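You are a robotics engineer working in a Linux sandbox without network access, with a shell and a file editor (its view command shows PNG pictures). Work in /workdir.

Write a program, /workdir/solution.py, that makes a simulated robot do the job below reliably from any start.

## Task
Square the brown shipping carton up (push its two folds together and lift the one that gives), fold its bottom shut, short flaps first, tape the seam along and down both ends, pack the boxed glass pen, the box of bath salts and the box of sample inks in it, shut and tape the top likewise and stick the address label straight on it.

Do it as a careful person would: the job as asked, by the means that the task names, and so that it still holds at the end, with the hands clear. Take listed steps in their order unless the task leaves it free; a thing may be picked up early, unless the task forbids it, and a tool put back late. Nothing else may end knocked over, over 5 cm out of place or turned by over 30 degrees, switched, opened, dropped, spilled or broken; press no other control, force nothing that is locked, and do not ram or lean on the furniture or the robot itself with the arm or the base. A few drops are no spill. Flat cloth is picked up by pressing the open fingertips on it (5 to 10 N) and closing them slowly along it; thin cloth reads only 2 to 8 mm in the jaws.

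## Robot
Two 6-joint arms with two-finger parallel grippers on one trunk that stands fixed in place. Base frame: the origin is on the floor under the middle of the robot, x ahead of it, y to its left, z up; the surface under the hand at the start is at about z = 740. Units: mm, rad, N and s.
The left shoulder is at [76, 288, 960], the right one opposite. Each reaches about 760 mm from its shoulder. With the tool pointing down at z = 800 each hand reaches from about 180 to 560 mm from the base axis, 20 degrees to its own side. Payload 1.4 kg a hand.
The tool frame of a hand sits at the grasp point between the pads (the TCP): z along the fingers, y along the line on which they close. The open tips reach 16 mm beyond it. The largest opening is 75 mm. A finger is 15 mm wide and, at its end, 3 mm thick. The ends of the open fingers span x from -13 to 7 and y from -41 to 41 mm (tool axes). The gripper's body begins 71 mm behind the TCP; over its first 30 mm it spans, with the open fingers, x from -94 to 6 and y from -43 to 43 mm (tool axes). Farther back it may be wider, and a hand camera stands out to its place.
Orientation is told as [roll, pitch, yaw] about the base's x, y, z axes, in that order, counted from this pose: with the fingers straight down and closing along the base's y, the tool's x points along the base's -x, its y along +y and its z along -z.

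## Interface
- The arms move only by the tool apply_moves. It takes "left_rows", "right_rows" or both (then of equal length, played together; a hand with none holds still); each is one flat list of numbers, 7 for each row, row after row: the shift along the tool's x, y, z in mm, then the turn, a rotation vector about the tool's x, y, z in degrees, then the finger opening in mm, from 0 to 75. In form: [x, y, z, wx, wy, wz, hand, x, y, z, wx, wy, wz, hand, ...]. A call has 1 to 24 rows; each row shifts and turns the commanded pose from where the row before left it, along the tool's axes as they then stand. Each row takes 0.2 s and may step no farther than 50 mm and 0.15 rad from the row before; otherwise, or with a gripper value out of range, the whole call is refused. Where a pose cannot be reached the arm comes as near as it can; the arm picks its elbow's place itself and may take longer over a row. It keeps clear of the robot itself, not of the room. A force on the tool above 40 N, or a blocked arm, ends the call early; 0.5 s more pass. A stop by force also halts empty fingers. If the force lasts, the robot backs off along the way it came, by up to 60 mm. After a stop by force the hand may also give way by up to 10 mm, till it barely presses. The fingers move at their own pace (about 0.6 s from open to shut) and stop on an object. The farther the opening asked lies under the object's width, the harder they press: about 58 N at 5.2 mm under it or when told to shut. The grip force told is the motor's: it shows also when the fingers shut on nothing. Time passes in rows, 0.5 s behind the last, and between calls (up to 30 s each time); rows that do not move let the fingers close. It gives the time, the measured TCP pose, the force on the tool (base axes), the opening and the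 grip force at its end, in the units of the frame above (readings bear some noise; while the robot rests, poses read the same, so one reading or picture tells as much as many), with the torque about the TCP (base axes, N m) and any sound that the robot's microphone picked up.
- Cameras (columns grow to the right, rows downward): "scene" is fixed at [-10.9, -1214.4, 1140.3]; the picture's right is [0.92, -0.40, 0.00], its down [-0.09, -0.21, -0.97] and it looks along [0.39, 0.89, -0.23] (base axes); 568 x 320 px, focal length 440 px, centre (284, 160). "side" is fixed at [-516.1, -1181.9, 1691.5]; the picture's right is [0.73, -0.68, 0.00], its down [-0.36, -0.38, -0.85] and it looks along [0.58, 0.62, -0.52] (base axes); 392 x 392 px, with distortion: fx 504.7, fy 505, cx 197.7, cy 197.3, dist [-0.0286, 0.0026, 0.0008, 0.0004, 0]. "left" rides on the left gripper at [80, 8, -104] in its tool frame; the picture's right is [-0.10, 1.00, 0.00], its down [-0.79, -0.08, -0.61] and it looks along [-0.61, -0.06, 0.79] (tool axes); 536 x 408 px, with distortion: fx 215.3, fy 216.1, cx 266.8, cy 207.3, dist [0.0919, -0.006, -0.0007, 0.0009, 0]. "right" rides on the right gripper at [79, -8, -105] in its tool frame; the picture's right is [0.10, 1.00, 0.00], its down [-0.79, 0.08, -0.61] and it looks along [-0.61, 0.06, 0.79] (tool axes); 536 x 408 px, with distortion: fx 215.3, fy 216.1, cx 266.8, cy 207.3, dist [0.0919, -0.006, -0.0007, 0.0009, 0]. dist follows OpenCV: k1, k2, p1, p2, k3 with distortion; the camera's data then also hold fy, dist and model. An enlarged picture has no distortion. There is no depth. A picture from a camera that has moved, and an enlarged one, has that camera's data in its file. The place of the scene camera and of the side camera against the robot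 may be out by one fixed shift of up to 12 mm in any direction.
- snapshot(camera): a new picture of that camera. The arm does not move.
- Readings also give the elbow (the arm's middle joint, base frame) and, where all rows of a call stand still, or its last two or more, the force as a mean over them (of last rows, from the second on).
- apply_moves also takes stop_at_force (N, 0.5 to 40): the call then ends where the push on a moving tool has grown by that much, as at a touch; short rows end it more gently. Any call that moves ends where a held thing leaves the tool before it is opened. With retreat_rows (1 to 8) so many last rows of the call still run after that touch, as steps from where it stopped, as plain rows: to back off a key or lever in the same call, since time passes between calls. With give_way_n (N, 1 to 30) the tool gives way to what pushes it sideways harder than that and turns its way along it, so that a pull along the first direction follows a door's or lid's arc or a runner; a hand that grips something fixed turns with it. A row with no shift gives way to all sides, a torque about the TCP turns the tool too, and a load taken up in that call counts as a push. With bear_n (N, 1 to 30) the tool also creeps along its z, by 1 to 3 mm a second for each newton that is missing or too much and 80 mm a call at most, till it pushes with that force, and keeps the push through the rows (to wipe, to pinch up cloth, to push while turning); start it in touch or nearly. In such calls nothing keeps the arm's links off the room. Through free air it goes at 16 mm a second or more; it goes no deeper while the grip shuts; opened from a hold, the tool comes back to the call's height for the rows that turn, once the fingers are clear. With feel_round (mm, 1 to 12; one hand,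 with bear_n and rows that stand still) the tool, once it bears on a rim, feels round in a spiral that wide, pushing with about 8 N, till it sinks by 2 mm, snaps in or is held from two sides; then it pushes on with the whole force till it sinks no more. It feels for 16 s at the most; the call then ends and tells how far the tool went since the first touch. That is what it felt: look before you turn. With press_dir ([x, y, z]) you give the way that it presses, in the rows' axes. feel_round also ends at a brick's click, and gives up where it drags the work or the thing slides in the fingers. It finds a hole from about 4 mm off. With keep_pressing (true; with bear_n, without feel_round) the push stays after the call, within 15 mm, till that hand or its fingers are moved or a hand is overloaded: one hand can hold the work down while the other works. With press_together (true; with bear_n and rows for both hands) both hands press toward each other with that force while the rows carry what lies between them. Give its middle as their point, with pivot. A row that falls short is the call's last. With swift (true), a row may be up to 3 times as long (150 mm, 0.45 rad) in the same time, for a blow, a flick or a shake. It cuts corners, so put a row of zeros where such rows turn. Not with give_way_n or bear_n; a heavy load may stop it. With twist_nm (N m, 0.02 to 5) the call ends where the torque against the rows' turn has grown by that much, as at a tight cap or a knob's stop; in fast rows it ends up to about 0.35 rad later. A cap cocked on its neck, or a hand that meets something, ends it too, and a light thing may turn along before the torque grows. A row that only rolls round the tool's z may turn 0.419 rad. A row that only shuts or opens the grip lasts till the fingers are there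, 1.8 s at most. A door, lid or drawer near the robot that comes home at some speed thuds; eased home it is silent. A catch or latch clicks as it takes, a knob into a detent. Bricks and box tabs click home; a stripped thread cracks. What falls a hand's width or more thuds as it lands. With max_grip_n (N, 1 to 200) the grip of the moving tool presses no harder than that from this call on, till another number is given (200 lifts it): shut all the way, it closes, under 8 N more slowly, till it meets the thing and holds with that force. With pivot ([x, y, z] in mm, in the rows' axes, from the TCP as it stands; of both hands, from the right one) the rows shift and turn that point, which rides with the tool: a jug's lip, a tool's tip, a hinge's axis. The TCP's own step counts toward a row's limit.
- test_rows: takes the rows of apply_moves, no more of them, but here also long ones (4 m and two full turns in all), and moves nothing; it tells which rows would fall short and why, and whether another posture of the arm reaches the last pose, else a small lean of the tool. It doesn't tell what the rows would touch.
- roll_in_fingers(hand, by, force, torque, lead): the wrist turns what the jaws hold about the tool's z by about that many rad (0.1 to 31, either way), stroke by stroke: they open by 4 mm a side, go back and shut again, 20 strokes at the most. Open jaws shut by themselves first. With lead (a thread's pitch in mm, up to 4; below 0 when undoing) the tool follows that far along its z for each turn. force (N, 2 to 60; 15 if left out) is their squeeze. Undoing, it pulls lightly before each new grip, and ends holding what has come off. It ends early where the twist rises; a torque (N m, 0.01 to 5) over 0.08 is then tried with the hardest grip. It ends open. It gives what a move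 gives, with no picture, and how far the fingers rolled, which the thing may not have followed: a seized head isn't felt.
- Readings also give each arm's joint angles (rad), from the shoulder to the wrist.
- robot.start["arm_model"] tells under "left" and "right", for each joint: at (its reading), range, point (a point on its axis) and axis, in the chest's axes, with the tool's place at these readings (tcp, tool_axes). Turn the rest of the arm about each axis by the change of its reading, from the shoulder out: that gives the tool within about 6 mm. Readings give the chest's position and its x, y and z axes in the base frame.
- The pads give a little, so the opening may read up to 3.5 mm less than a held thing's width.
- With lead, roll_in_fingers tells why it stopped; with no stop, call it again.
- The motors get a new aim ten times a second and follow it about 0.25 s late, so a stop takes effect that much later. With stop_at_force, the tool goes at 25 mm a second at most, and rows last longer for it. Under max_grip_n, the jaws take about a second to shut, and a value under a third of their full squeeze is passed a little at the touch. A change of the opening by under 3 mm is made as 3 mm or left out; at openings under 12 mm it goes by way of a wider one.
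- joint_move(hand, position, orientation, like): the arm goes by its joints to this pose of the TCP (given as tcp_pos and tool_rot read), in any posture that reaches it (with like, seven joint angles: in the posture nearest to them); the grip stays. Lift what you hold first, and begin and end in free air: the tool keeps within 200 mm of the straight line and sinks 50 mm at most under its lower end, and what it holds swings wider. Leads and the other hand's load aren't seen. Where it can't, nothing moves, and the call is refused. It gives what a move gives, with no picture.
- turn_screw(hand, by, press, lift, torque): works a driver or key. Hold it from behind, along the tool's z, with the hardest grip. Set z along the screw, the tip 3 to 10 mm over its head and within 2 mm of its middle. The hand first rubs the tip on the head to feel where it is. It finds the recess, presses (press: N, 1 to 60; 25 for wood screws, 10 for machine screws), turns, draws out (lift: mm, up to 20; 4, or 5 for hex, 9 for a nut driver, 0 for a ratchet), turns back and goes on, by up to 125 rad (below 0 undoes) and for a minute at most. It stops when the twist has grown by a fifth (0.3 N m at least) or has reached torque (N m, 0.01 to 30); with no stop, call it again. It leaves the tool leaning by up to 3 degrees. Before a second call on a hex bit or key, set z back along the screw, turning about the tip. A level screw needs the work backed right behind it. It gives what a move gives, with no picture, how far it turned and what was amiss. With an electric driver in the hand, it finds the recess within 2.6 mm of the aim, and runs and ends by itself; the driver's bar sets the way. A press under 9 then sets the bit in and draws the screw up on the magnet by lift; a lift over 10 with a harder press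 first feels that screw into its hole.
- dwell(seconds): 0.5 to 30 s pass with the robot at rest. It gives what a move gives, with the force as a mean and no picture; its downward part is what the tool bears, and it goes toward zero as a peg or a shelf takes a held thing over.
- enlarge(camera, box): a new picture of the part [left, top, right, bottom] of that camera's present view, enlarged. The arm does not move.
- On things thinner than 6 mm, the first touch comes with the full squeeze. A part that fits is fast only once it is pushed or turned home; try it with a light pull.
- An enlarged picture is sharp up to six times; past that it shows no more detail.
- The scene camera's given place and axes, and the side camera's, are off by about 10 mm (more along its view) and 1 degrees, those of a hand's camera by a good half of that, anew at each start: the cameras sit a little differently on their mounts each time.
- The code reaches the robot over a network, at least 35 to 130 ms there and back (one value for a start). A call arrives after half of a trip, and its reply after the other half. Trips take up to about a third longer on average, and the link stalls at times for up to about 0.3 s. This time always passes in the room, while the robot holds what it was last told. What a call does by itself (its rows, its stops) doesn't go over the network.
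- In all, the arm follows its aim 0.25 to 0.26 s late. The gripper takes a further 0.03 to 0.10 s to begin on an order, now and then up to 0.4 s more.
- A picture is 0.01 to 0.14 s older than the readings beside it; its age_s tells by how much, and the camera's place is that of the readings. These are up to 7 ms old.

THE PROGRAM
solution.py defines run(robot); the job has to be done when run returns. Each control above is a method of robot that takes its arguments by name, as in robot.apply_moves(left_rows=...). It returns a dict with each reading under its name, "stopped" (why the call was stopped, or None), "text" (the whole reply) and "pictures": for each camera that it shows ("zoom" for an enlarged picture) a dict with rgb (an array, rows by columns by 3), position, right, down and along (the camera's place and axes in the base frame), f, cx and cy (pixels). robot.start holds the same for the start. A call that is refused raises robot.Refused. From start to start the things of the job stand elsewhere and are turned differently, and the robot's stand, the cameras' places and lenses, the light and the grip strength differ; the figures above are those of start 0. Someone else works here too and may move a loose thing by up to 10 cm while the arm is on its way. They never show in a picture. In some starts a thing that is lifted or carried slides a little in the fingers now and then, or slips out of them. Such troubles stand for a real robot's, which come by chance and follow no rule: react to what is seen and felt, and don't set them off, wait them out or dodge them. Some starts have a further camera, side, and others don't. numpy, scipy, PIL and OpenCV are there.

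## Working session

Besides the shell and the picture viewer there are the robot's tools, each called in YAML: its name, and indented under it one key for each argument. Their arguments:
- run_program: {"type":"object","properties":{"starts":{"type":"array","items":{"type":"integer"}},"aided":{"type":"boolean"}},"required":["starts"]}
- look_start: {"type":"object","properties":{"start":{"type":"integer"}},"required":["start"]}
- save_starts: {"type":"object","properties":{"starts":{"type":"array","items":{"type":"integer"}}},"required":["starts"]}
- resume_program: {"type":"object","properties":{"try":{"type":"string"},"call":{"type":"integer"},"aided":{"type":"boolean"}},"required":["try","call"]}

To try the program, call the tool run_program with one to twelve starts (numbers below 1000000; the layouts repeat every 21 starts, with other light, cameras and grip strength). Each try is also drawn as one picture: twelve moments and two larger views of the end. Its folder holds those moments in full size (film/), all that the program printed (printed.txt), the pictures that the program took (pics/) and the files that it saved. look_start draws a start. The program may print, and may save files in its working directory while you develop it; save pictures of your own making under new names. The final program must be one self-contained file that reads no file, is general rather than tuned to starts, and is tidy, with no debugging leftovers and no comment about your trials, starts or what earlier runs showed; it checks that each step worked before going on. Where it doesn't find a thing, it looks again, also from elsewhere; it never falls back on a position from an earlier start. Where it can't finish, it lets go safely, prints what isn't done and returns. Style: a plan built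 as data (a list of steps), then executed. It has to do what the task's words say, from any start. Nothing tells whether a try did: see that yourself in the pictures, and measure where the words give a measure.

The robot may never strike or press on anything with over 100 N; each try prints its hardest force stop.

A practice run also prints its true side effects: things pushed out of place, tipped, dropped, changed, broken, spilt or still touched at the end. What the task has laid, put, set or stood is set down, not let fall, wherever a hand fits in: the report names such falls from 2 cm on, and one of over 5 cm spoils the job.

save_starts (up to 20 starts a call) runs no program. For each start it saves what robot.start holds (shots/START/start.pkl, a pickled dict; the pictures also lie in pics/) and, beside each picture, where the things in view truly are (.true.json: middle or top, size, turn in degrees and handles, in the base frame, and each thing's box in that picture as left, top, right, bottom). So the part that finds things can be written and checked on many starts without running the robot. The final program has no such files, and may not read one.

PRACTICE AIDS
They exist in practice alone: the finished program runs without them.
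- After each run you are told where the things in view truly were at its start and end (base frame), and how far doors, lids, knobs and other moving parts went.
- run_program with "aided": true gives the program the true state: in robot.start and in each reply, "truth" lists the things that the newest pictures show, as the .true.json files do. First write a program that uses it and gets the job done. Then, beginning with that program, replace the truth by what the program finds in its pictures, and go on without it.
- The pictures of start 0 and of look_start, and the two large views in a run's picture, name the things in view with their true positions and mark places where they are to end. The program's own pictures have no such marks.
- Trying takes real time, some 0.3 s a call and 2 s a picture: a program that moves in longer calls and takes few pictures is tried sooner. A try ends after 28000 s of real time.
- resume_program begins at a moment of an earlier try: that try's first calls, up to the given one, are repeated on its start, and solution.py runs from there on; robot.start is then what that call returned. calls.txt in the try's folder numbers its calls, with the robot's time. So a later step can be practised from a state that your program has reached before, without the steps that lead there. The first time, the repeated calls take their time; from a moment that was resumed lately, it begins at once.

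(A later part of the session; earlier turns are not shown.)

run_program:
  starts: [42,44,57,61,59,47]
  aided: true

```text
start 42: the program ran to its end; ended at 1656 s after 1056 calls; force stops 0; side effects: none; picture: runs/089_start42/film.png
truly, at the start (base frame, mm): brown shipping carton middle [401.0, -168.0, 742.0], turned -86.0 degrees; boxed glass pen middle [242.0, 63.0, 756.0], turned -83.0 degrees; brown shipping carton inside top [352.0, -172.0, 818.0], turned -86.0 degrees; box of bath salts middle [381.0, 147.0, 760.0], turned -46.0 degrees; box of sample inks middle [416.0, 22.0, 762.0], turned 27.0 degrees; address label middle [534.0, 62.0, 815.0], turned -78.0 degrees; brown shipping carton back bottom flap middle [319.0, -325.0, 751.0], turned to 0.0 degrees (shut 90.0, open 0.0); brown shipping carton back wall middle [413.0, -317.0, 751.0], turned to 178.0 degrees (shut 90.0, open 0.0); brown shipping carton right bottom flap middle [326.0, -364.0, 744.0], turned to -0.0 degrees (shut 90.0, open 0.0); brown shipping carton front bottom flap middle [308.0, -175.0, 742.0], turned to 0.0 degrees (shut 90.0, open 0.0); brown shipping carton right wall middle [416.0, -357.0, 744.0], turned to 2.0 degrees (shut 90.0, open 0.0); brown shipping carton left bottom flap middle [308.0, -135.0, 748.0], turned to 0.0 degrees (shut 90.0, open 0.0); brown shipping carton left wall middle [398.0, -128.0, 748.0], turned to 2.0 degrees (shut 90.0, open 0.0); brown shipping carton back top flap middle [506.0, -310.0, 751.0], turned to 0.0 degrees (shut 90.0, open 0.0); brown shipping carton right top flap middle [506.0, -350.0, 744.0], turned to -0.0 degrees (shut 90.0, open 0.0); brown shipping carton front top flap middle [495.0, -161.0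, 742.0], turned to 0.0 degrees (shut 90.0, open 0.0)
truly, at the end (base frame, mm): brown shipping carton middle [466.0, -131.0, 797.0], turned -60.0 degrees; boxed glass pen middle [441.0, -150.0, 764.0], turned 121.0 degrees; brown shipping carton inside top [399.0, -169.0, 748.0], turned -60.0 degrees; box of bath salts middle [388.0, -179.0, 767.0], turned -60.0 degrees; box of sample inks middle [381.0, -178.0, 810.0], turned 30.0 degrees; address label middle [373.0, -184.0, 855.0], turned -150.0 degrees; brown shipping carton back top flap middle [368.0, -192.0, 853.0], turned to 90.2 degrees (shut 90.0, open 0.0); brown shipping carton right top flap middle [439.0, -239.0, 849.0], turned to 89.9 degrees (shut 90.0, open 0.0); brown shipping carton back wall middle [335.0, -211.0, 797.0], turned to 91.5 degrees (shut 90.0, open 0.0); brown shipping carton right wall middle [459.0, -272.0, 797.0], turned to 88.5 degrees (shut 90.0, open 0.0); brown shipping carton front top flap middle [433.0, -150.0, 853.0], turned to 90.2 degrees (shut 90.0, open 0.0); brown shipping carton left top flap middle [362.0, -102.0, 849.0], turned to 89.9 degrees (shut 90.0, open 0.0); brown shipping carton back bottom flap middle [368.0, -192.0, 742.0], turned to 90.0 degrees (shut 90.0, open 0.0); brown shipping carton right bottom flap middle [439.0, -239.0, 745.0], turned to 89.7 degrees (shut 90.0, open 0.0); red tape gun middle [400.0, -630.0, 769.0], turned 6.0 degrees; brown shipping carton left wall middle [342.0, -70.0, 797.0], turned to 88.5 degrees (shut 90.0, open 0.0)
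truly, parts that move: brown shipping carton back bottom flap turns from 90 (shut) to 0 (open) degrees: 0 at the start, 0 to 90.3 on the way, 90 at the end; brown shipping carton back wall turns from 90 (shut) to 0 (open) degrees: 178 at the start, 45 to 178 on the way, 91.5 at the end; brown shipping carton right bottom flap turns from 90 (shut) to 0 (open) degrees: -0 at the start, -0 to 140.5 on the way, 89.7 at the end; brown shipping carton front bottom flap turns from 90 (shut) to 0 (open) degrees: 0 at the start, 0 to 90.3 on the way, 90 at the end; brown shipping carton right wall turns from 90 (shut) to 0 (open) degrees: 2 at the start, 2 to 135 on the way, 88.5 at the end; brown shipping carton left bottom flap turns from 90 (shut) to 0 (open) degrees: 0 at the start, 0 to 148.4 on the way, 89.7 at the end; brown shipping carton left wall turns from 90 (shut) to 0 (open) degrees: 2 at the start, 2 to 135 on the way, 88.5 at the end; brown shipping carton back top flap turns from 90 (shut) to 0 (open) degrees: 0 at the start, -0.1 to 90.3 on the way, 90.2 at the end
pack the inks: the inks no longer lies as the grasp needs it
Done.

start 44: the program ran to its end; ended at 1551 s after 920 calls; force stops 0; side effects: none; picture: runs/089_start44/film.png
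truly, at the start (base frame, mm): brown shipping carton middle [435.0, -143.0, 742.0], turned -103.0 degrees; boxed glass pen middle [244.0, 52.0, 756.0], turned -89.0 degrees; brown shipping carton inside top [387.0, -132.0, 818.0], turned -103.0 degrees; box of bath salts middle [368.0, 183.0, 760.0], turned 29.0 degrees; box of sample inks middle [393.0, 74.0, 762.0], turned -153.0 degrees; address label middle [499.0, 68.0, 815.0], turned -99.0 degrees; brown shipping carton left bottom flap middle [356.0, -85.0, 748.0], turned to 0.0 degrees (shut 90.0, open 0.0); label feeder middle [524.0, 64.0, 777.0], turned -99.0 degrees; brown shipping carton front bottom flap middle [344.0, -123.0, 742.0], turned to 0.0 degrees (shut 90.0, open 0.0); brown shipping carton back bottom flap middle [311.0, -269.0, 751.0], turned to 0.0 degrees (shut 90.0, open 0.0); brown shipping carton right bottom flap middle [306.0, -309.0, 744.0], turned to -0.0 degrees (shut 90.0, open 0.0); brown shipping carton left wall middle [444.0, -104.0, 748.0], turned to 2.0 degrees (shut 90.0, open 0.0); brown shipping carton back wall middle [403.0, -289.0, 751.0], turned to 178.0 degrees (shut 90.0, open 0.0); brown shipping carton right wall middle [394.0, -329.0, 744.0], turned to 2.0 degrees (shut 90.0, open 0.0); brown shipping carton front top flap middle [527.0, -163.0, 742.0], turned to 0.0 degrees (shut 90.0, open 0.0); brown shipping carton left top flap middle [532.0, -123.0, 748.0], turned to 0.0 degrees (shut 90.0, open 0.0)
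truly, at the end (base frame, mm): brown shipping carton middle [490.0, -131.0, 797.0], turned -61.0 degrees; boxed glass pen middle [465.0, -144.0, 764.0], turned 120.0 degrees; brown shipping carton inside top [423.0, -168.0, 748.0], turned -61.0 degrees; box of bath salts middle [410.0, -176.0, 767.0], turned 120.0 degrees; box of sample inks middle [407.0, -181.0, 810.0], turned -150.0 degrees; address label middle [396.0, -177.0, 855.0], turned -153.0 degrees; brown shipping carton back top flap middle [391.0, -189.0, 853.0], turned to 90.3 degrees (shut 90.0, open 0.0); brown shipping carton back wall middle [357.0, -208.0, 797.0], turned to 91.0 degrees (shut 90.0, open 0.0); brown shipping carton right top flap middle [462.0, -238.0, 848.0], turned to 91.3 degrees (shut 90.0, open 0.0); brown shipping carton right wall middle [481.0, -271.0, 797.0], turned to 89.0 degrees (shut 90.0, open 0.0); brown shipping carton front top flap middle [457.0, -149.0, 853.0], turned to 90.2 degrees (shut 90.0, open 0.0); brown shipping carton left top flap middle [386.0, -100.0, 849.0], turned to 90.0 degrees (shut 90.0, open 0.0); brown shipping carton back bottom flap middle [391.0, -189.0, 742.0], turned to 90.0 degrees (shut 90.0, open 0.0); red tape gun middle [416.0, -596.0, 769.0], turned -1.0 degrees; brown shipping carton right bottom flap middle [462.0, -238.0, 745.0], turned to 89.7 degrees (shut 90.0, open 0.0); brown shipping carton left wall middle [366.0, -67.0, 797.0], turned to 89.0 degrees (shut 90.0, open 0.0)
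truly, parts that move: brown shipping carton left bottom flap turns from 90 (shut) to 0 (open) degrees: 0 at the start, 0 to 145.5 on the way, 89.7 at the end; brown shipping carton front bottom flap turns from 90 (shut) to 0 (open) degrees: 0 at the start, -3 to 90.3 on the way, 90 at the end; brown shipping carton back bottom flap turns from 90 (shut) to 0 (open) degrees: 0 at the start, -2.9 to 90.3 on the way, 90 at the end; brown shipping carton right bottom flap turns from 90 (shut) to 0 (open) degrees: -0 at the start, -0 to 140.1 on the way, 89.7 at the end; brown shipping carton left wall turns from 90 (shut) to 0 (open) degrees: 2 at the start, 2 to 135 on the way, 89 at the end; brown shipping carton back wall turns from 90 (shut) to 0 (open) degrees: 178 at the start, 45 to 178 on the way, 91 at the end; brown shipping carton right wall turns from 90 (shut) to 0 (open) degrees: 2 at the start, 2 to 135 on the way, 89 at the end; brown shipping carton front top flap turns from 90 (shut) to 0 (open) degrees: 0 at the start, -0.5 to 90.4 on the way, 90.2 at the end
Done.

start 57: the program ran to its end; ended at 1804 s after 1035 calls; force stops 0; side effects: none; picture: runs/089_start57/film.png
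truly, at the start (base frame, mm): boxed glass pen middle [266.0, 76.0, 756.0], turned 81.0 degrees; brown shipping carton inside top [258.0, -253.0, 818.0], turned -77.0 degrees; box of bath salts middle [388.0, 132.0, 760.0], turned -91.0 degrees; box of sample inks middle [385.0, -26.0, 762.0], turned -3.0 degrees; address label middle [492.0, 17.0, 815.0], turned -91.0 degrees; brown shipping carton back wall middle [342.0, -388.0, 751.0], turned to 178.0 degrees (shut 90.0, open 0.0); brown shipping carton back top flap middle [433.0, -366.0, 751.0], turned to 0.0 degrees (shut 90.0, open 0.0); brown shipping carton front top flap middle [398.0, -220.0, 742.0], turned to 0.0 degrees (shut 90.0, open 0.0); brown shipping carton right wall middle [351.0, -427.0, 744.0], turned to 2.0 degrees (shut 90.0, open 0.0); brown shipping carton right top flap middle [438.0, -406.0, 744.0], turned to -0.0 degrees (shut 90.0, open 0.0); brown shipping carton left wall middle [297.0, -203.0, 748.0], turned to 2.0 degrees (shut 90.0, open 0.0); brown shipping carton left top flap middle [385.0, -182.0, 748.0], turned to 0.0 degrees (shut 90.0, open 0.0); brown shipping carton back bottom flap middle [250.0, -409.0, 751.0], turned to 0.0 degrees (shut 90.0, open 0.0); brown shipping carton front bottom flap middle [215.0, -264.0, 742.0], turned to 0.0 degrees (shut 90.0, open 0.0); brown shipping carton right bottom flap middle [263.0, -448.0, 744.0], turned to -0.0 degrees (shut 90.0, open 0.0); brown shipping carton left bottom flap middle [210.0, -224.0, 748.0], turned to 0.0 degrees (shut 90.0, open 0.0)
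truly, at the end (base frame, mm): brown shipping carton middle [480.0, -135.0, 797.0], turned -54.0 degrees; boxed glass pen middle [456.0, -148.0, 764.0], turned -55.0 degrees; brown shipping carton inside top [419.0, -181.0, 748.0], turned -54.0 degrees; box of bath salts middle [404.0, -193.0, 767.0], turned 126.0 degrees; box of sample inks middle [404.0, -195.0, 810.0], turned 37.0 degrees; address label middle [390.0, -195.0, 855.0], turned -143.0 degrees; brown shipping carton back top flap middle [387.0, -203.0, 853.0], turned to 90.3 degrees (shut 90.0, open 0.0); brown shipping carton back wall middle [356.0, -226.0, 797.0], turned to 89.5 degrees (shut 90.0, open 0.0); brown shipping carton right top flap middle [465.0, -244.0, 848.0], turned to 92.4 degrees (shut 90.0, open 0.0); brown shipping carton right wall middle [488.0, -275.0, 797.0], turned to 90.5 degrees (shut 90.0, open 0.0); brown shipping carton front top flap middle [450.0, -158.0, 853.0], turned to 90.2 degrees (shut 90.0, open 0.0); brown shipping carton left top flap middle [371.0, -118.0, 849.0], turned to 90.0 degrees (shut 90.0, open 0.0); brown shipping carton back bottom flap middle [387.0, -203.0, 742.0], turned to 90.0 degrees (shut 90.0, open 0.0); brown shipping carton right bottom flap middle [465.0, -244.0, 745.0], turned to 89.7 degrees (shut 90.0, open 0.0); brown shipping carton left wall middle [349.0, -87.0, 797.0], turned to 90.5 degrees (shut 90.0, open 0.0); brown shipping carton left bottom flap middle [371.0, -118.0, 745.0], turned to 89.7 degrees (shut 90.0, open 0.0)
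truly, parts that move: brown shipping carton back wall turns from 90 (shut) to 0 (open) degrees: 178 at the start, 45 to 178 on the way, 89.5 at the end; brown shipping carton back top flap turns from 90 (shut) to 0 (open) degrees: 0 at the start, -1.5 to 90.4 on the way, 90.3 at the end; brown shipping carton front top flap turns from 90 (shut) to 0 (open) degrees: 0 at the start, -0.4 to 90.4 on the way, 90.2 at the end; brown shipping carton right wall turns from 90 (shut) to 0 (open) degrees: 2 at the start, 2 to 135 on the way, 90.5 at the end; brown shipping carton right top flap turns from 90 (shut) to 0 (open) degrees: -0 at the start, -0 to 152.7 on the way, 92.4 at the end; brown shipping carton left wall turns from 90 (shut) to 0 (open) degrees: 2 at the start, 2 to 135 on the way, 90.5 at the end; brown shipping carton left top flap turns from 90 (shut) to 0 (open) degrees: 0 at the start, 0 to 142.7 on the way, 90 at the end; brown shipping carton back bottom flap turns from 90 (shut) to 0 (open) degrees: 0 at the start, 0 to 90.3 on the way, 90 at the end
pack the inks: a hand has lost what it held
Done.

start 61: the program ran to its end; ended at 1685 s after 977 calls; force stops 0; side effects: none; picture: runs/089_start61/film.png
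truly, at the start (base frame, mm): brown shipping carton middle [402.0, -219.0, 742.0], turned -105.0 degrees; boxed glass pen middle [249.0, 150.0, 756.0], turned -78.0 degrees; brown shipping carton inside top [354.0, -206.0, 818.0], turned -105.0 degrees; box of bath salts middle [404.0, 171.0, 760.0], turned 9.0 degrees; box of sample inks middle [353.0, -24.0, 762.0], turned -8.0 degrees; address label middle [500.0, 20.0, 815.0], turned -90.0 degrees; brown shipping carton front bottom flap middle [311.0, -194.0, 742.0], turned to 0.0 degrees (shut 90.0, open 0.0); brown shipping carton back bottom flap middle [271.0, -339.0, 751.0], turned to 0.0 degrees (shut 90.0, open 0.0); brown shipping carton left bottom flap middle [326.0, -157.0, 748.0], turned to 0.0 degrees (shut 90.0, open 0.0); brown shipping carton back wall middle [362.0, -364.0, 751.0], turned to 178.0 degrees (shut 90.0, open 0.0); brown shipping carton left wall middle [412.0, -180.0, 748.0], turned to 2.0 degrees (shut 90.0, open 0.0); brown shipping carton right bottom flap middle [264.0, -378.0, 744.0], turned to -0.0 degrees (shut 90.0, open 0.0); brown shipping carton right wall middle [351.0, -403.0, 744.0], turned to 2.0 degrees (shut 90.0, open 0.0); brown shipping carton front top flap middle [492.0, -244.0, 742.0], turned to 0.0 degrees (shut 90.0, open 0.0); brown shipping carton back top flap middle [452.0, -389.0, 751.0], turned to 0.0 degrees (shut 90.0, open 0.0); brown shipping carton left top flap middle [499.0, -204.0, 748.0], turned to 0.0 degrees (shut 90.0, open 0.0)
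truly, at the end (base frame, mm): brown shipping carton middle [492.0, -127.0, 797.0], turned -48.0 degrees; boxed glass pen middle [473.0, -145.0, 764.0], turned 131.0 degrees; brown shipping carton inside top [436.0, -179.0, 748.0], turned -48.0 degrees; box of bath salts middle [421.0, -191.0, 767.0], turned 132.0 degrees; box of sample inks middle [421.0, -193.0, 810.0], turned 43.0 degrees; address label middle [406.0, -195.0, 855.0], turned -139.0 degrees; brown shipping carton back top flap middle [406.0, -204.0, 853.0], turned to 90.2 degrees (shut 90.0, open 0.0); brown shipping carton back wall middle [378.0, -230.0, 797.0], turned to 89.8 degrees (shut 90.0, open 0.0); brown shipping carton right top flap middle [488.0, -237.0, 849.0], turned to 90.1 degrees (shut 90.0, open 0.0); brown shipping carton left top flap middle [382.0, -120.0, 849.0], turned to 89.9 degrees (shut 90.0, open 0.0); brown shipping carton front top flap middle [464.0, -153.0, 853.0], turned to 89.9 degrees (shut 90.0, open 0.0); brown shipping carton right wall middle [514.0, -265.0, 797.0], turned to 90.2 degrees (shut 90.0, open 0.0); brown shipping carton back bottom flap middle [406.0, -204.0, 742.0], turned to 90.0 degrees (shut 90.0, open 0.0); red tape gun middle [389.0, -639.0, 769.0], turned 10.0 degrees; brown shipping carton right bottom flap middle [488.0, -237.0, 745.0], turned to 89.7 degrees (shut 90.0, open 0.0); brown shipping carton left wall middle [357.0, -92.0, 797.0], turned to 90.2 degrees (shut 90.0, open 0.0)
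truly, parts that move: brown shipping carton front bottom flap turns from 90 (shut) to 0 (open) degrees: 0 at the start, 0 to 90.3 on the way, 90 at the end; brown shipping carton back bottom flap turns from 90 (shut) to 0 (open) degrees: 0 at the start, 0 to 90.3 on the way, 90 at the end; brown shipping carton left bottom flap turns from 90 (shut) to 0 (open) degrees: 0 at the start, 0 to 143.7 on the way, 89.7 at the end; brown shipping carton back wall turns from 90 (shut) to 0 (open) degrees: 178 at the start, 45 to 178 on the way, 89.8 at the end; brown shipping carton left wall turns from 90 (shut) to 0 (open) degrees: 2 at the start, 2 to 135 on the way, 90.2 at the end; brown shipping carton right bottom flap turns from 90 (shut) to 0 (open) degrees: -0 at the start, -0 to 144.3 on the way, 89.7 at the end; brown shipping carton right wall turns from 90 (shut) to 0 (open) degrees: 2 at the start, 2 to 135 on the way, 90.2 at the end; brown shipping carton front top flap turns from 90 (shut) to 0 (open) degrees: 0 at the start, -1.1 to 90.3 on the way, 89.9 at the end
Done.

start 59: the program ran to its end; ended at 971 s after 529 calls; force stops 0; side effects: none; picture: runs/089_start59/film.png
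truly, at the start (base frame, mm): brown shipping carton middle [412.0, -225.0, 742.0], turned -85.0 degrees; boxed glass pen middle [305.0, 75.0, 756.0], turned -91.0 degrees; brown shipping carton inside top [362.0, -229.0, 818.0], turned -85.0 degrees; box of bath salts middle [408.0, 25.0, 760.0], turned -70.0 degrees; box of sample inks middle [555.0, 118.0, 762.0], turned -104.0 degrees; address label middle [586.0, -68.0, 815.0], turned -67.0 degrees; brown shipping carton front bottom flap middle [318.0, -233.0, 742.0], turned to 0.0 degrees (shut 90.0, open 0.0); brown shipping carton left bottom flap middle [319.0, -193.0, 748.0], turned to 0.0 degrees (shut 90.0, open 0.0); brown shipping carton back bottom flap middle [331.0, -383.0, 751.0], turned to 0.0 degrees (shut 90.0, open 0.0); brown shipping carton left wall middle [408.0, -185.0, 748.0], turned to 2.0 degrees (shut 90.0, open 0.0); brown shipping carton right bottom flap middle [339.0, -422.0, 744.0], turned to -0.0 degrees (shut 90.0, open 0.0); brown shipping carton back wall middle [425.0, -374.0, 751.0], turned to 178.0 degrees (shut 90.0, open 0.0); brown shipping carton right wall middle [428.0, -415.0, 744.0], turned to 2.0 degrees (shut 90.0, open 0.0); brown shipping carton left top flap middle [498.0, -177.0, 748.0], turned to 0.0 degrees (shut 90.0, open 0.0); brown shipping carton front top flap middle [505.0, -217.0, 742.0], turned to 0.0 degrees (shut 90.0, open 0.0); brown shipping carton back top flap middle [518.0, -366.0, 751.0], turned to 0.0 degrees (shut 90.0, open 0.0)
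truly, at the end (base frame, mm): brown shipping carton middle [279.0, -233.0, 871.0], turned -45.0 degrees; boxed glass pen middle [393.0, 270.0, 756.0], turned -90.0 degrees; box of bath salts middle [299.0, 296.0, 760.0], turned 89.0 degrees; box of sample inks middle [536.0, 296.0, 762.0], turned -90.0 degrees; address label middle [586.0, -68.0, 815.0], turned -67.0 degrees; brown shipping carton right wall middle [437.0, -303.0, 871.0], turned to 53.1 degrees (shut 90.0, open 0.0); brown shipping carton right bottom flap middle [436.0, -302.0, 961.0], turned to 1.2 degrees (shut 90.0, open 0.0); brown shipping carton left bottom flap middle [272.0, -137.0, 961.0], turned to -1.3 degrees (shut 90.0, open 0.0); brown shipping carton right top flap middle [437.0, -303.0, 782.0], turned to -0.3 degrees (shut 90.0, open 0.0); brown shipping carton back wall middle [430.0, -208.0, 871.0], turned to 126.9 degrees (shut 90.0, open 0.0); brown shipping carton back bottom flap middle [430.0, -208.0, 965.0], turned to 0.5 degrees (shut 90.0, open 0.0); brown shipping carton back top flap middle [429.0, -208.0, 778.0], turned to 0.8 degrees (shut 90.0, open 0.0); brown shipping carton left wall middle [272.0, -138.0, 871.0], turned to 53.1 degrees (shut 90.0, open 0.0); brown shipping carton front bottom flap middle [279.0, -233.0, 965.0], turned to 0.9 degrees (shut 90.0, open 0.0); brown shipping carton front top flap middle [280.0, -232.0, 778.0], turned to 1.4 degrees (shut 90.0, open 0.0); red tape gun middle [362.0, -623.0, 769.0], turned 40.0 degrees
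truly, parts that move: brown shipping carton front bottom flap turns from 90 (shut) to 0 (open) degrees: 0 at the start, -3.2 to 0.9 on the way, 0.9 at the end; brown shipping carton left bottom flap turns from 90 (shut) to 0 (open) degrees: 0 at the start, -1.4 to 8.5 on the way, -1.3 at the end; brown shipping carton back bottom flap turns from 90 (shut) to 0 (open) degrees: 0 at the start, -4.7 to 0.5 on the way, 0.5 at the end; brown shipping carton left wall turns from 90 (shut) to 0 (open) degrees: 2 at the start, 2 to 135 on the way, 53.1 at the end; brown shipping carton right bottom flap turns from 90 (shut) to 0 (open) degrees: -0 at the start, -0 to 7.8 on the way, 1.2 at the end; brown shipping carton back wall turns from 90 (shut) to 0 (open) degrees: 178 at the start, 45 to 178 on the way, 126.9 at the end; brown shipping carton right wall turns from 90 (shut) to 0 (open) degrees: 2 at the start, 2 to 135 on the way, 53.1 at the end; brown shipping carton left top flap turns from 90 (shut) to 0 (open) degrees: 0 at the start, 0 to 1.2 on the way, 1.2 at the end
fold the short flaps of the bottom: there is no room to work in
fold the short flaps of the bottom: the carton does not come to where the hands can work on it
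stopped after step 9

start 47: the program ran to its end; ended at 1562 s after 948 calls; force stops 0; side effects: none; picture: runs/089_start47/film.png
truly, at the start (base frame, mm): brown shipping carton middle [441.0, -193.0, 742.0], turned -90.0 degrees; boxed glass pen middle [455.0, 187.0, 756.0], turned 81.0 degrees; brown shipping carton inside top [391.0, -193.0, 818.0], turned -90.0 degrees; box of bath salts middle [607.0, 89.0, 760.0], turned 140.0 degrees; box of sample inks middle [484.0, -17.0, 762.0], turned 144.0 degrees; address label middle [646.0, -72.0, 815.0], turned -80.0 degrees; brown shipping carton left bottom flap middle [351.0, -153.0, 748.0], turned to 0.0 degrees (shut 90.0, open 0.0); brown shipping carton front bottom flap middle [347.0, -193.0, 742.0], turned to 0.0 degrees (shut 90.0, open 0.0); brown shipping carton left wall middle [441.0, -153.0, 748.0], turned to 2.0 degrees (shut 90.0, open 0.0); brown shipping carton back bottom flap middle [346.0, -343.0, 751.0], turned to 0.0 degrees (shut 90.0, open 0.0); brown shipping carton back wall middle [440.0, -343.0, 751.0], turned to 178.0 degrees (shut 90.0, open 0.0); brown shipping carton left top flap middle [531.0, -153.0, 748.0], turned to 0.0 degrees (shut 90.0, open 0.0); brown shipping carton front top flap middle [534.0, -194.0, 742.0], turned to 0.0 degrees (shut 90.0, open 0.0); brown shipping carton right bottom flap middle [350.0, -383.0, 744.0], turned to -0.0 degrees (shut 90.0, open 0.0); brown shipping carton right wall middle [440.0, -383.0, 744.0], turned to 2.0 degrees (shut 90.0, open 0.0); brown shipping carton back top flap middle [534.0, -343.0, 751.0], turned to 0.0 degrees (shut 90.0, open 0.0)
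truly, at the end (base frame, mm): brown shipping carton middle [502.0, -119.0, 797.0], turned -49.0 degrees; brown shipping carton inside top [444.0, -169.0, 748.0], turned -49.0 degrees; box of bath salts middle [433.0, -185.0, 767.0], turned -48.0 degrees; box of sample inks middle [429.0, -184.0, 810.0], turned -139.0 degrees; address label middle [422.0, -186.0, 855.0], turned -136.0 degrees; brown shipping carton back top flap middle [415.0, -195.0, 853.0], turned to 90.2 degrees (shut 90.0, open 0.0); brown shipping carton back wall middle [386.0, -220.0, 797.0], turned to 90.1 degrees (shut 90.0, open 0.0); brown shipping carton right top flap middle [496.0, -229.0, 849.0], turned to 89.9 degrees (shut 90.0, open 0.0); brown shipping carton left top flap middle [392.0, -111.0, 849.0], turned to 89.9 degrees (shut 90.0, open 0.0); brown shipping carton right wall middle [521.0, -257.0, 797.0], turned to 89.9 degrees (shut 90.0, open 0.0); brown shipping carton front top flap middle [473.0, -144.0, 853.0], turned to 90.2 degrees (shut 90.0, open 0.0); brown shipping carton back bottom flap middle [415.0, -195.0, 742.0], turned to 90.0 degrees (shut 90.0, open 0.0); brown shipping carton left wall middle [367.0, -82.0, 797.0], turned to 89.9 degrees (shut 90.0, open 0.0); brown shipping carton left bottom flap middle [392.0, -111.0, 745.0], turned to 89.7 degrees (shut 90.0, open 0.0); brown shipping carton front bottom flap middle [473.0, -144.0, 742.0], turned to 90.0 degrees (shut 90.0, open 0.0)
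truly, parts that move: brown shipping carton left bottom flap turns from 90 (shut) to 0 (open) degrees: 0 at the start, 0 to 144.3 on the way, 89.7 at the end; brown shipping carton front bottom flap turns from 90 (shut) to 0 (open) degrees: 0 at the start, 0 to 90.4 on the way, 90 at the end; brown shipping carton left wall turns from 90 (shut) to 0 (open) degrees: 2 at the start, 2 to 135 on the way, 89.9 at the end; brown shipping carton back bottom flap turns from 90 (shut) to 0 (open) degrees: 0 at the start, 0 to 90.3 on the way, 90 at the end; brown shipping carton back wall turns from 90 (shut) to 0 (open) degrees: 178 at the start, 45 to 178 on the way, 90.1 at the end; brown shipping carton left top flap turns from 90 (shut) to 0 (open) degrees: 0 at the start, 0 to 148.3 on the way, 89.9 at the end; brown shipping carton front top flap turns from 90 (shut) to 0 (open) degrees: 0 at the start, -0.3 to 90.3 on the way, 90.2 at the end; brown shipping carton right bottom flap turns from 90 (shut) to 0 (open) degrees: -0 at the start, -0 to 151.2 on the way, 89.7 at the end
lay the tape gun ready: the hand has missed the tape gun
Done.
```

```bash
cd /workdir; grep -H "PRINT\|BAD\|AID\|IMPATIENT\|FAILED\|leant\|taped\|reach" runs/089_*/log.txt | cut -c10-200; sed -n '/STEP 8/,$p' runs/089_start59/log.txt | grep -v borne | cut -c1-190 | head -64
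```

```text
start42/log.txt:205 397s   true [373.7, -195.1, 2.6] up-0.00 c92.4 [0,0,0,0] [0,0,0,1] BAD
start42/log.txt:220 434s   true [410.4, -168.1, 1.6] up-1.00 c91.1 [0,0,0,0] [1,0,0,1] BAD
start42/log.txt:423 721s   taped False
start42/log.txt:513 848s   taped True
start42/log.txt:697 1149s PRINT pack the inks: the inks no longer lies as the grasp needs it @ pack>take>hover>first
start42/log.txt:952 1500s   taped True
start42/log.txt:1056 1656s PRINT Done.
start44/log.txt:409 739s   taped True
start44/log.txt:827 1401s   taped True
start44/log.txt:920 1551s PRINT Done.
start47/log.txt:145 247s PRINT lay the tape gun ready: the hand has missed the tape gun @ lay_gun_ready>move>take
start47/log.txt:436 761s   taped True
start47/log.txt:848 1407s   taped True
start47/log.txt:948 1562s PRINT Done.
start57/log.txt:433 791s   taped True
start57/log.txt:656 1216s PRINT pack the inks: a hand has lost what it held @ pack>move_goods>move>set_down>straight>play
start57/log.txt:929 1630s   taped True
start57/log.txt:1035 1804s PRINT Done.
start59/log.txt:337 606s   true [354.5, -216.6, 45.4] up-1.00 c53.1 [1,1,0,-1] [1,0,1,1] BAD
start59/log.txt:337 606s   AID
start59/log.txt:337 606s PRINT fold the short flaps of the bottom: there is no room to work in @ fold_short_flaps>arrange>roomiest>first
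start59/log.txt:477 878s PRINT fold the short flaps of the bottom: the carton does not come to where the hands can work on it @ fold_short_flaps>arrange
start59/log.txt:529 971s IMPATIENT
start59/log.txt:529 971s PRINT fold the short flaps of the bottom:  @ fold_short_flaps>arrange>bring_nearer>push>work_along>go_to>gather>travel>play><lambda>>_
start59/log.txt:529 971s PRINT stopped after step 9 @ run>work>work>print>work>fold_short_flaps>arrange>bring_nearer>push>work_along>go_to>gather>travel>play><lambda>>_
start61/log.txt:404 744s   taped True
start61/log.txt:465 881s   >>  ['the right forearm leant on something, up to 5 N']
start61/log.txt:871 1518s   taped True
start61/log.txt:977 1684s PRINT Done.
191 358s STEP 8 square the carton
197 367s   . arrived l[ 1.5 -1.9  1.8] r[1.5 0.6 1.1] | [362.9, -232.4, 4.9] up-0.00 c71.1 [0,0,0,0] [0,0,0,0]
198 369s   . bent 72.9 l[ 2.4 -2.8  1.9] r[-0.2 -3.5  4.6] | [363.3, -235.0, 4.8] up-0.00 c69.6 [0,0,0,0] [0,0,0,0]
200 376s   . bent 114.0 l[ 1.3 -2.6 -0.2] r[-5.6  4.7 -8.4] | [358.4, -172.0, 4.6] up0.00 c121.0 [0,0,0,0] [0,0,0,0]
201 379s   . bent 114.0 l[ 1.3 -4.2  3.8] r[-5.9  4.1 -8.4] | [358.6, -172.0, 4.6] up-0.00 c120.9 [0,0,0,0] [0,0,0,0]
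202 382s   . bent 136.0 l[ 2.1 -4.1  4.4] r[ -3.8 -13.1   2.9] | [357.4, -157.7, 4.6] up0.00 c135.0 [0,0,0,0] [0,0,0,0]
204 403s   . bent 90.0 l[ 2.8 -4.4  5.6] r[-0.9  1.1 -0.4] | [362.7, -207.7, 4.8] up-0.00 c92.6 [0,0,0,0] [0,0,0,0]
208 407s   seen [362.6, -208.7, 4.9] up0.00 c93.5 [2,4,0,-1] [0,0,0,1] cpu0
208 407s   true [362.6, -207.7, 4.8] up-0.00 c92.6 [0,0,0,0] [0,0,0,0] 
208 407s   end True cpu1
208 407s CHECKPOINT s9
208 407s STEP 9 stand the carton bottom up
214 424s   . arrived l[-1.5  0.4 -1.4] r[ 0.  -0.5 -0.3] | [362.6, -207.7, 4.8] up-0.00 c92.6 [0,0,0,0] [0,0,0,0]
216 427s   . clamped l[-0.5 -2.4  1.9] r[-1.8  2.5  0.2] | [363.4, -209.6, 5.1] up-0.00 c89.8 [0,0,0,0] [0,0,0,0]
218 436s   . carried l[ 4.7 -2.6  9.6] r[-3.5  3.2  5.1] | [387.7, -169.7, 8.2] up-1.00 c84.5 [0,0,0,0] [0,0,0,0]
224 451s   seen [388.0, -170.3, 9.8] up-1.00 c84.7 [1,-1,1,2] [0,0,-1,2] cpu1
224 451s   true [386.9, -170.2, 9.7] up-1.00 c84.3 [0,0,0,0] [0,0,1,0] 
224 451s   end True cpu4
224 451s CHECKPOINT s10
224 451s STEP 10 fold the short flaps of the bottom
231 469s   . arrived l[ 0.1  3.9 -0.9] r[ 1.5 -0.2  0.6] | [386.9, -170.2, 9.7] up-1.00 c84.3 [0,0,0,0] [0,0,1,0]
236 474s   . pushed l[ 0.8 -0.3  0.7] r[-0.4 -1.3 -2.3] | [430.3, -160.8, 4.4] up-1.00 c84.1 [0,0,0,0] [0,0,1,0]
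241 483s   seen [433.0, -160.4, 5.0] up-1.00 c83.4 [0,0,1,0] [0,0,-1,0] cpu1
241 483s   true [430.3, -160.8, 4.4] up-1.00 c84.1 [0,0,0,0] [0,0,1,0] 
247 496s   . arrived l[-0.5  0.3  1.6] r[ 0.9 -0.2  0.2] | [430.3, -160.8, 4.4] up-1.00 c84.1 [0,0,0,0] [0,0,1,0]
295 545s   . folded 9.0 l[ 0.8 16.2 17.6] r[ 27.4 -14.9  32.3] | [437.5, -152.3, 46.1] up-1.00 c11.8 [1,2,-5,0] [-4,0,1,0]
337 606s   seen None cpu20
337 606s   true [354.5, -216.6, 45.4] up-1.00 c53.1 [1,1,0,-1] [1,0,1,1] BAD
337 606s   AID
337 606s PRINT fold the short flaps of the bottom: there is no room to work in @ fold_short_flaps>arrange>roomiest>first
349 656s   . arrived l[ 0.4 -0.1  0.7] r[ 0.9 -0.7  1.8] | [354.5, -216.6, 45.3] up-1.00 c53.1 [1,1,0,-1] [1,0,1,1]
358 666s   . pushed l[-0.1  0.2 -2. ] r[-1.   0.7 -0.7] | [354.5, -216.6, 45.3] up-1.00 c53.1 [1,1,0,-1] [1,0,1,1]
363 678s   seen [355.4, -216.5, 45.5] up-1.00 c52.8 [1,1,-1,-1] [2,1,2,4] cpu1
363 678s   true [354.5, -216.6, 45.3] up-1.00 c53.1 [1,1,0,-1] [1,0,1,1] 
367 692s   . arrived l[ 0.8 -0.3 -0.5] r[-0.1  0.2 -0.6] | [354.5, -216.6, 45.3] up-1.00 c53.1 [1,1,0,-1] [1,0,1,1]
376 702s   . pushed l[-0.4 -1.1 -0.9] r[0.4 0.4 0.4] | [354.5, -216.6, 45.3] up-1.00 c53.1 [1,1,0,-1] [1,0,1,1]
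381 713s   seen [356.1, -217.0, 45.6] up-1.00 c52.3 [1,5,1,-2] [1,1,2,2] cpu1
381 713s   true [354.5, -216.6, 45.3] up-1.00 c53.1 [1,1,0,-1] [1,0,1,1] 
387 729s   . arrived l[0.4 0.2 1.1] r[ 0.5 -0.2  0.5] | [354.5, -216.6, 45.3] up-1.00 c53.1 [1,1,0,-1] [1,0,1,1]
396 738s   . pushed l[-0.   0.9 -1.9] r[0.6 0.9 0.3] | [354.5, -216.6, 45.3] up-1.00 c53.1 [1,1,0,-1] [1,0,1,1]
401 747s   seen [354.7, -216.8, 45.2] up-1.00 c53.9 [2,5,3,1] [3,0,1,2] cpu1
401 747s   true [354.5, -216.6, 45.3] up-1.00 c53.1 [1,1,0,-1] [1,0,1,1] 
407 759s   . arrived l[-0.1  0.1  0.3] r[-0.2  0.4  2. ] | [354.5, -216.6, 45.3] up-1.00 c53.1 [1,1,0,-1] [1,0,1,1]
416 768s   . pushed l[ 0.1  0.2 -1.4] r[-0.2  0.2 -0.7] | [354.5, -216.6, 45.3] up-1.00 c53.1 [1,1,0,-1] [1,0,1,1]
421 780s   seen [355.6, -217.5, 45.1] up-1.00 c52.9 [1,2,0,-1] [2,1,1,2] cpu1
421 780s   true [354.5, -216.5, 45.4] up-1.00 c53.1 [1,1,0,-1] [1,0,1,1] 
427 796s   . arrived l[-0.5 -0.2 -0.4] r[-1.  -0.7  1.9] | [354.5, -216.6, 45.3] up-1.00 c53.1 [1,1,0,-1] [1,0,1,1]
436 805s   . pushed l[ 0.   0.1 -1.8] r[-0.   0.3  0.7] | [354.5, -216.6, 45.3] up-1.00 c53.1 [1,1,0,-1] [1,0,1,1]
441 817s   seen [353.6, -217.6, 45.5] up-1.00 c51.9 [0,1,1,-2] [3,1,2,3] cpu1
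441 817s   true [354.5, -216.6, 45.3] up-1.00 c53.1 [1,1,0,-1] [1,0,1,1] 
447 831s   . arrived l[-0.3 -1.1  3.9] r[ 0.4 -1.   3. ] | [354.5, -216.6, 45.3] up-1.00 c53.1 [1,1,0,-1] [1,0,1,1]
456 841s   . pushed l[-0.6  0.  -1. ] r[-0.3 -0.4  0.6] | [354.5, -216.6, 45.3] up-1.00 c53.1 [1,1,0,-1] [1,0,1,1]
461 852s   seen [356.9, -216.7, 45.6] up-1.00 c52.9 [0,1,-1,-2] [2,1,3,3] cpu1
461 852s   true [354.5, -216.5, 45.4] up-1.00 c53.1 [1,1,0,-1] [1,0,1,1] 
467 867s   . arrived l[ 0.5 -0.1  1.3] r[ 0.9 -0.8  2.4] | [354.5, -216.6, 45.3] up-1.00 c53.1 [1,1,0,-1] [1,0,1,1]
476 876s   . pushed l[-1.2 -0.8 -1.6] r[-0.6  1.  -1.2] | [354.5, -216.6, 45.3] up-1.00 c53.1 [1,1,0,-1] [1,0,1,1]
477 878s PRINT fold the short flaps of the bottom: the carton does not come to where the hands can work on it @ fold_short_flaps>arrange
486 894s   seen [355.9, -216.8, 45.4] up-1.00 c52.9 [1,1,-1,-2] [2,1,1,3] cpu1
486 894s   true [354.5, -216.5, 45.4] up-1.00 c53.1 [1,1,0,-1] [1,0,1,1] 
492 910s   . arrived l[-0.8  0.2 -0.4] r[0.7 1.1 2. ] | [354.5, -216.6, 45.3] up-1.00 c53.1 [1,1,0,-1] [1,0,1,1]
501 919s   . pushed l[-1.1  0.3 -2. ] r[-0.2 -0.6 -1.7] | [354.5, -216.6, 45.3] up-1.00 c53.1 [1,1,0,-1] [1,0,1,1]
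506 931s   seen [355.7, -217.1, 45.8] up-1.00 c52.5 [1,2,1,-2] [2,1,2,2] cpu1
506 931s   true [354.5, -216.5, 45.4] up-1.00 c53.1 [1,1,0,-1] [1,0,1,1] 
513 948s   . arrived l[ 0.3 -1.4 -0.3] r[-2.1  1.5  0.1] | [354.5, -216.6, 45.3] up-1.00 c53.1 [1,1,0,-1] [1,0,1,1]
```

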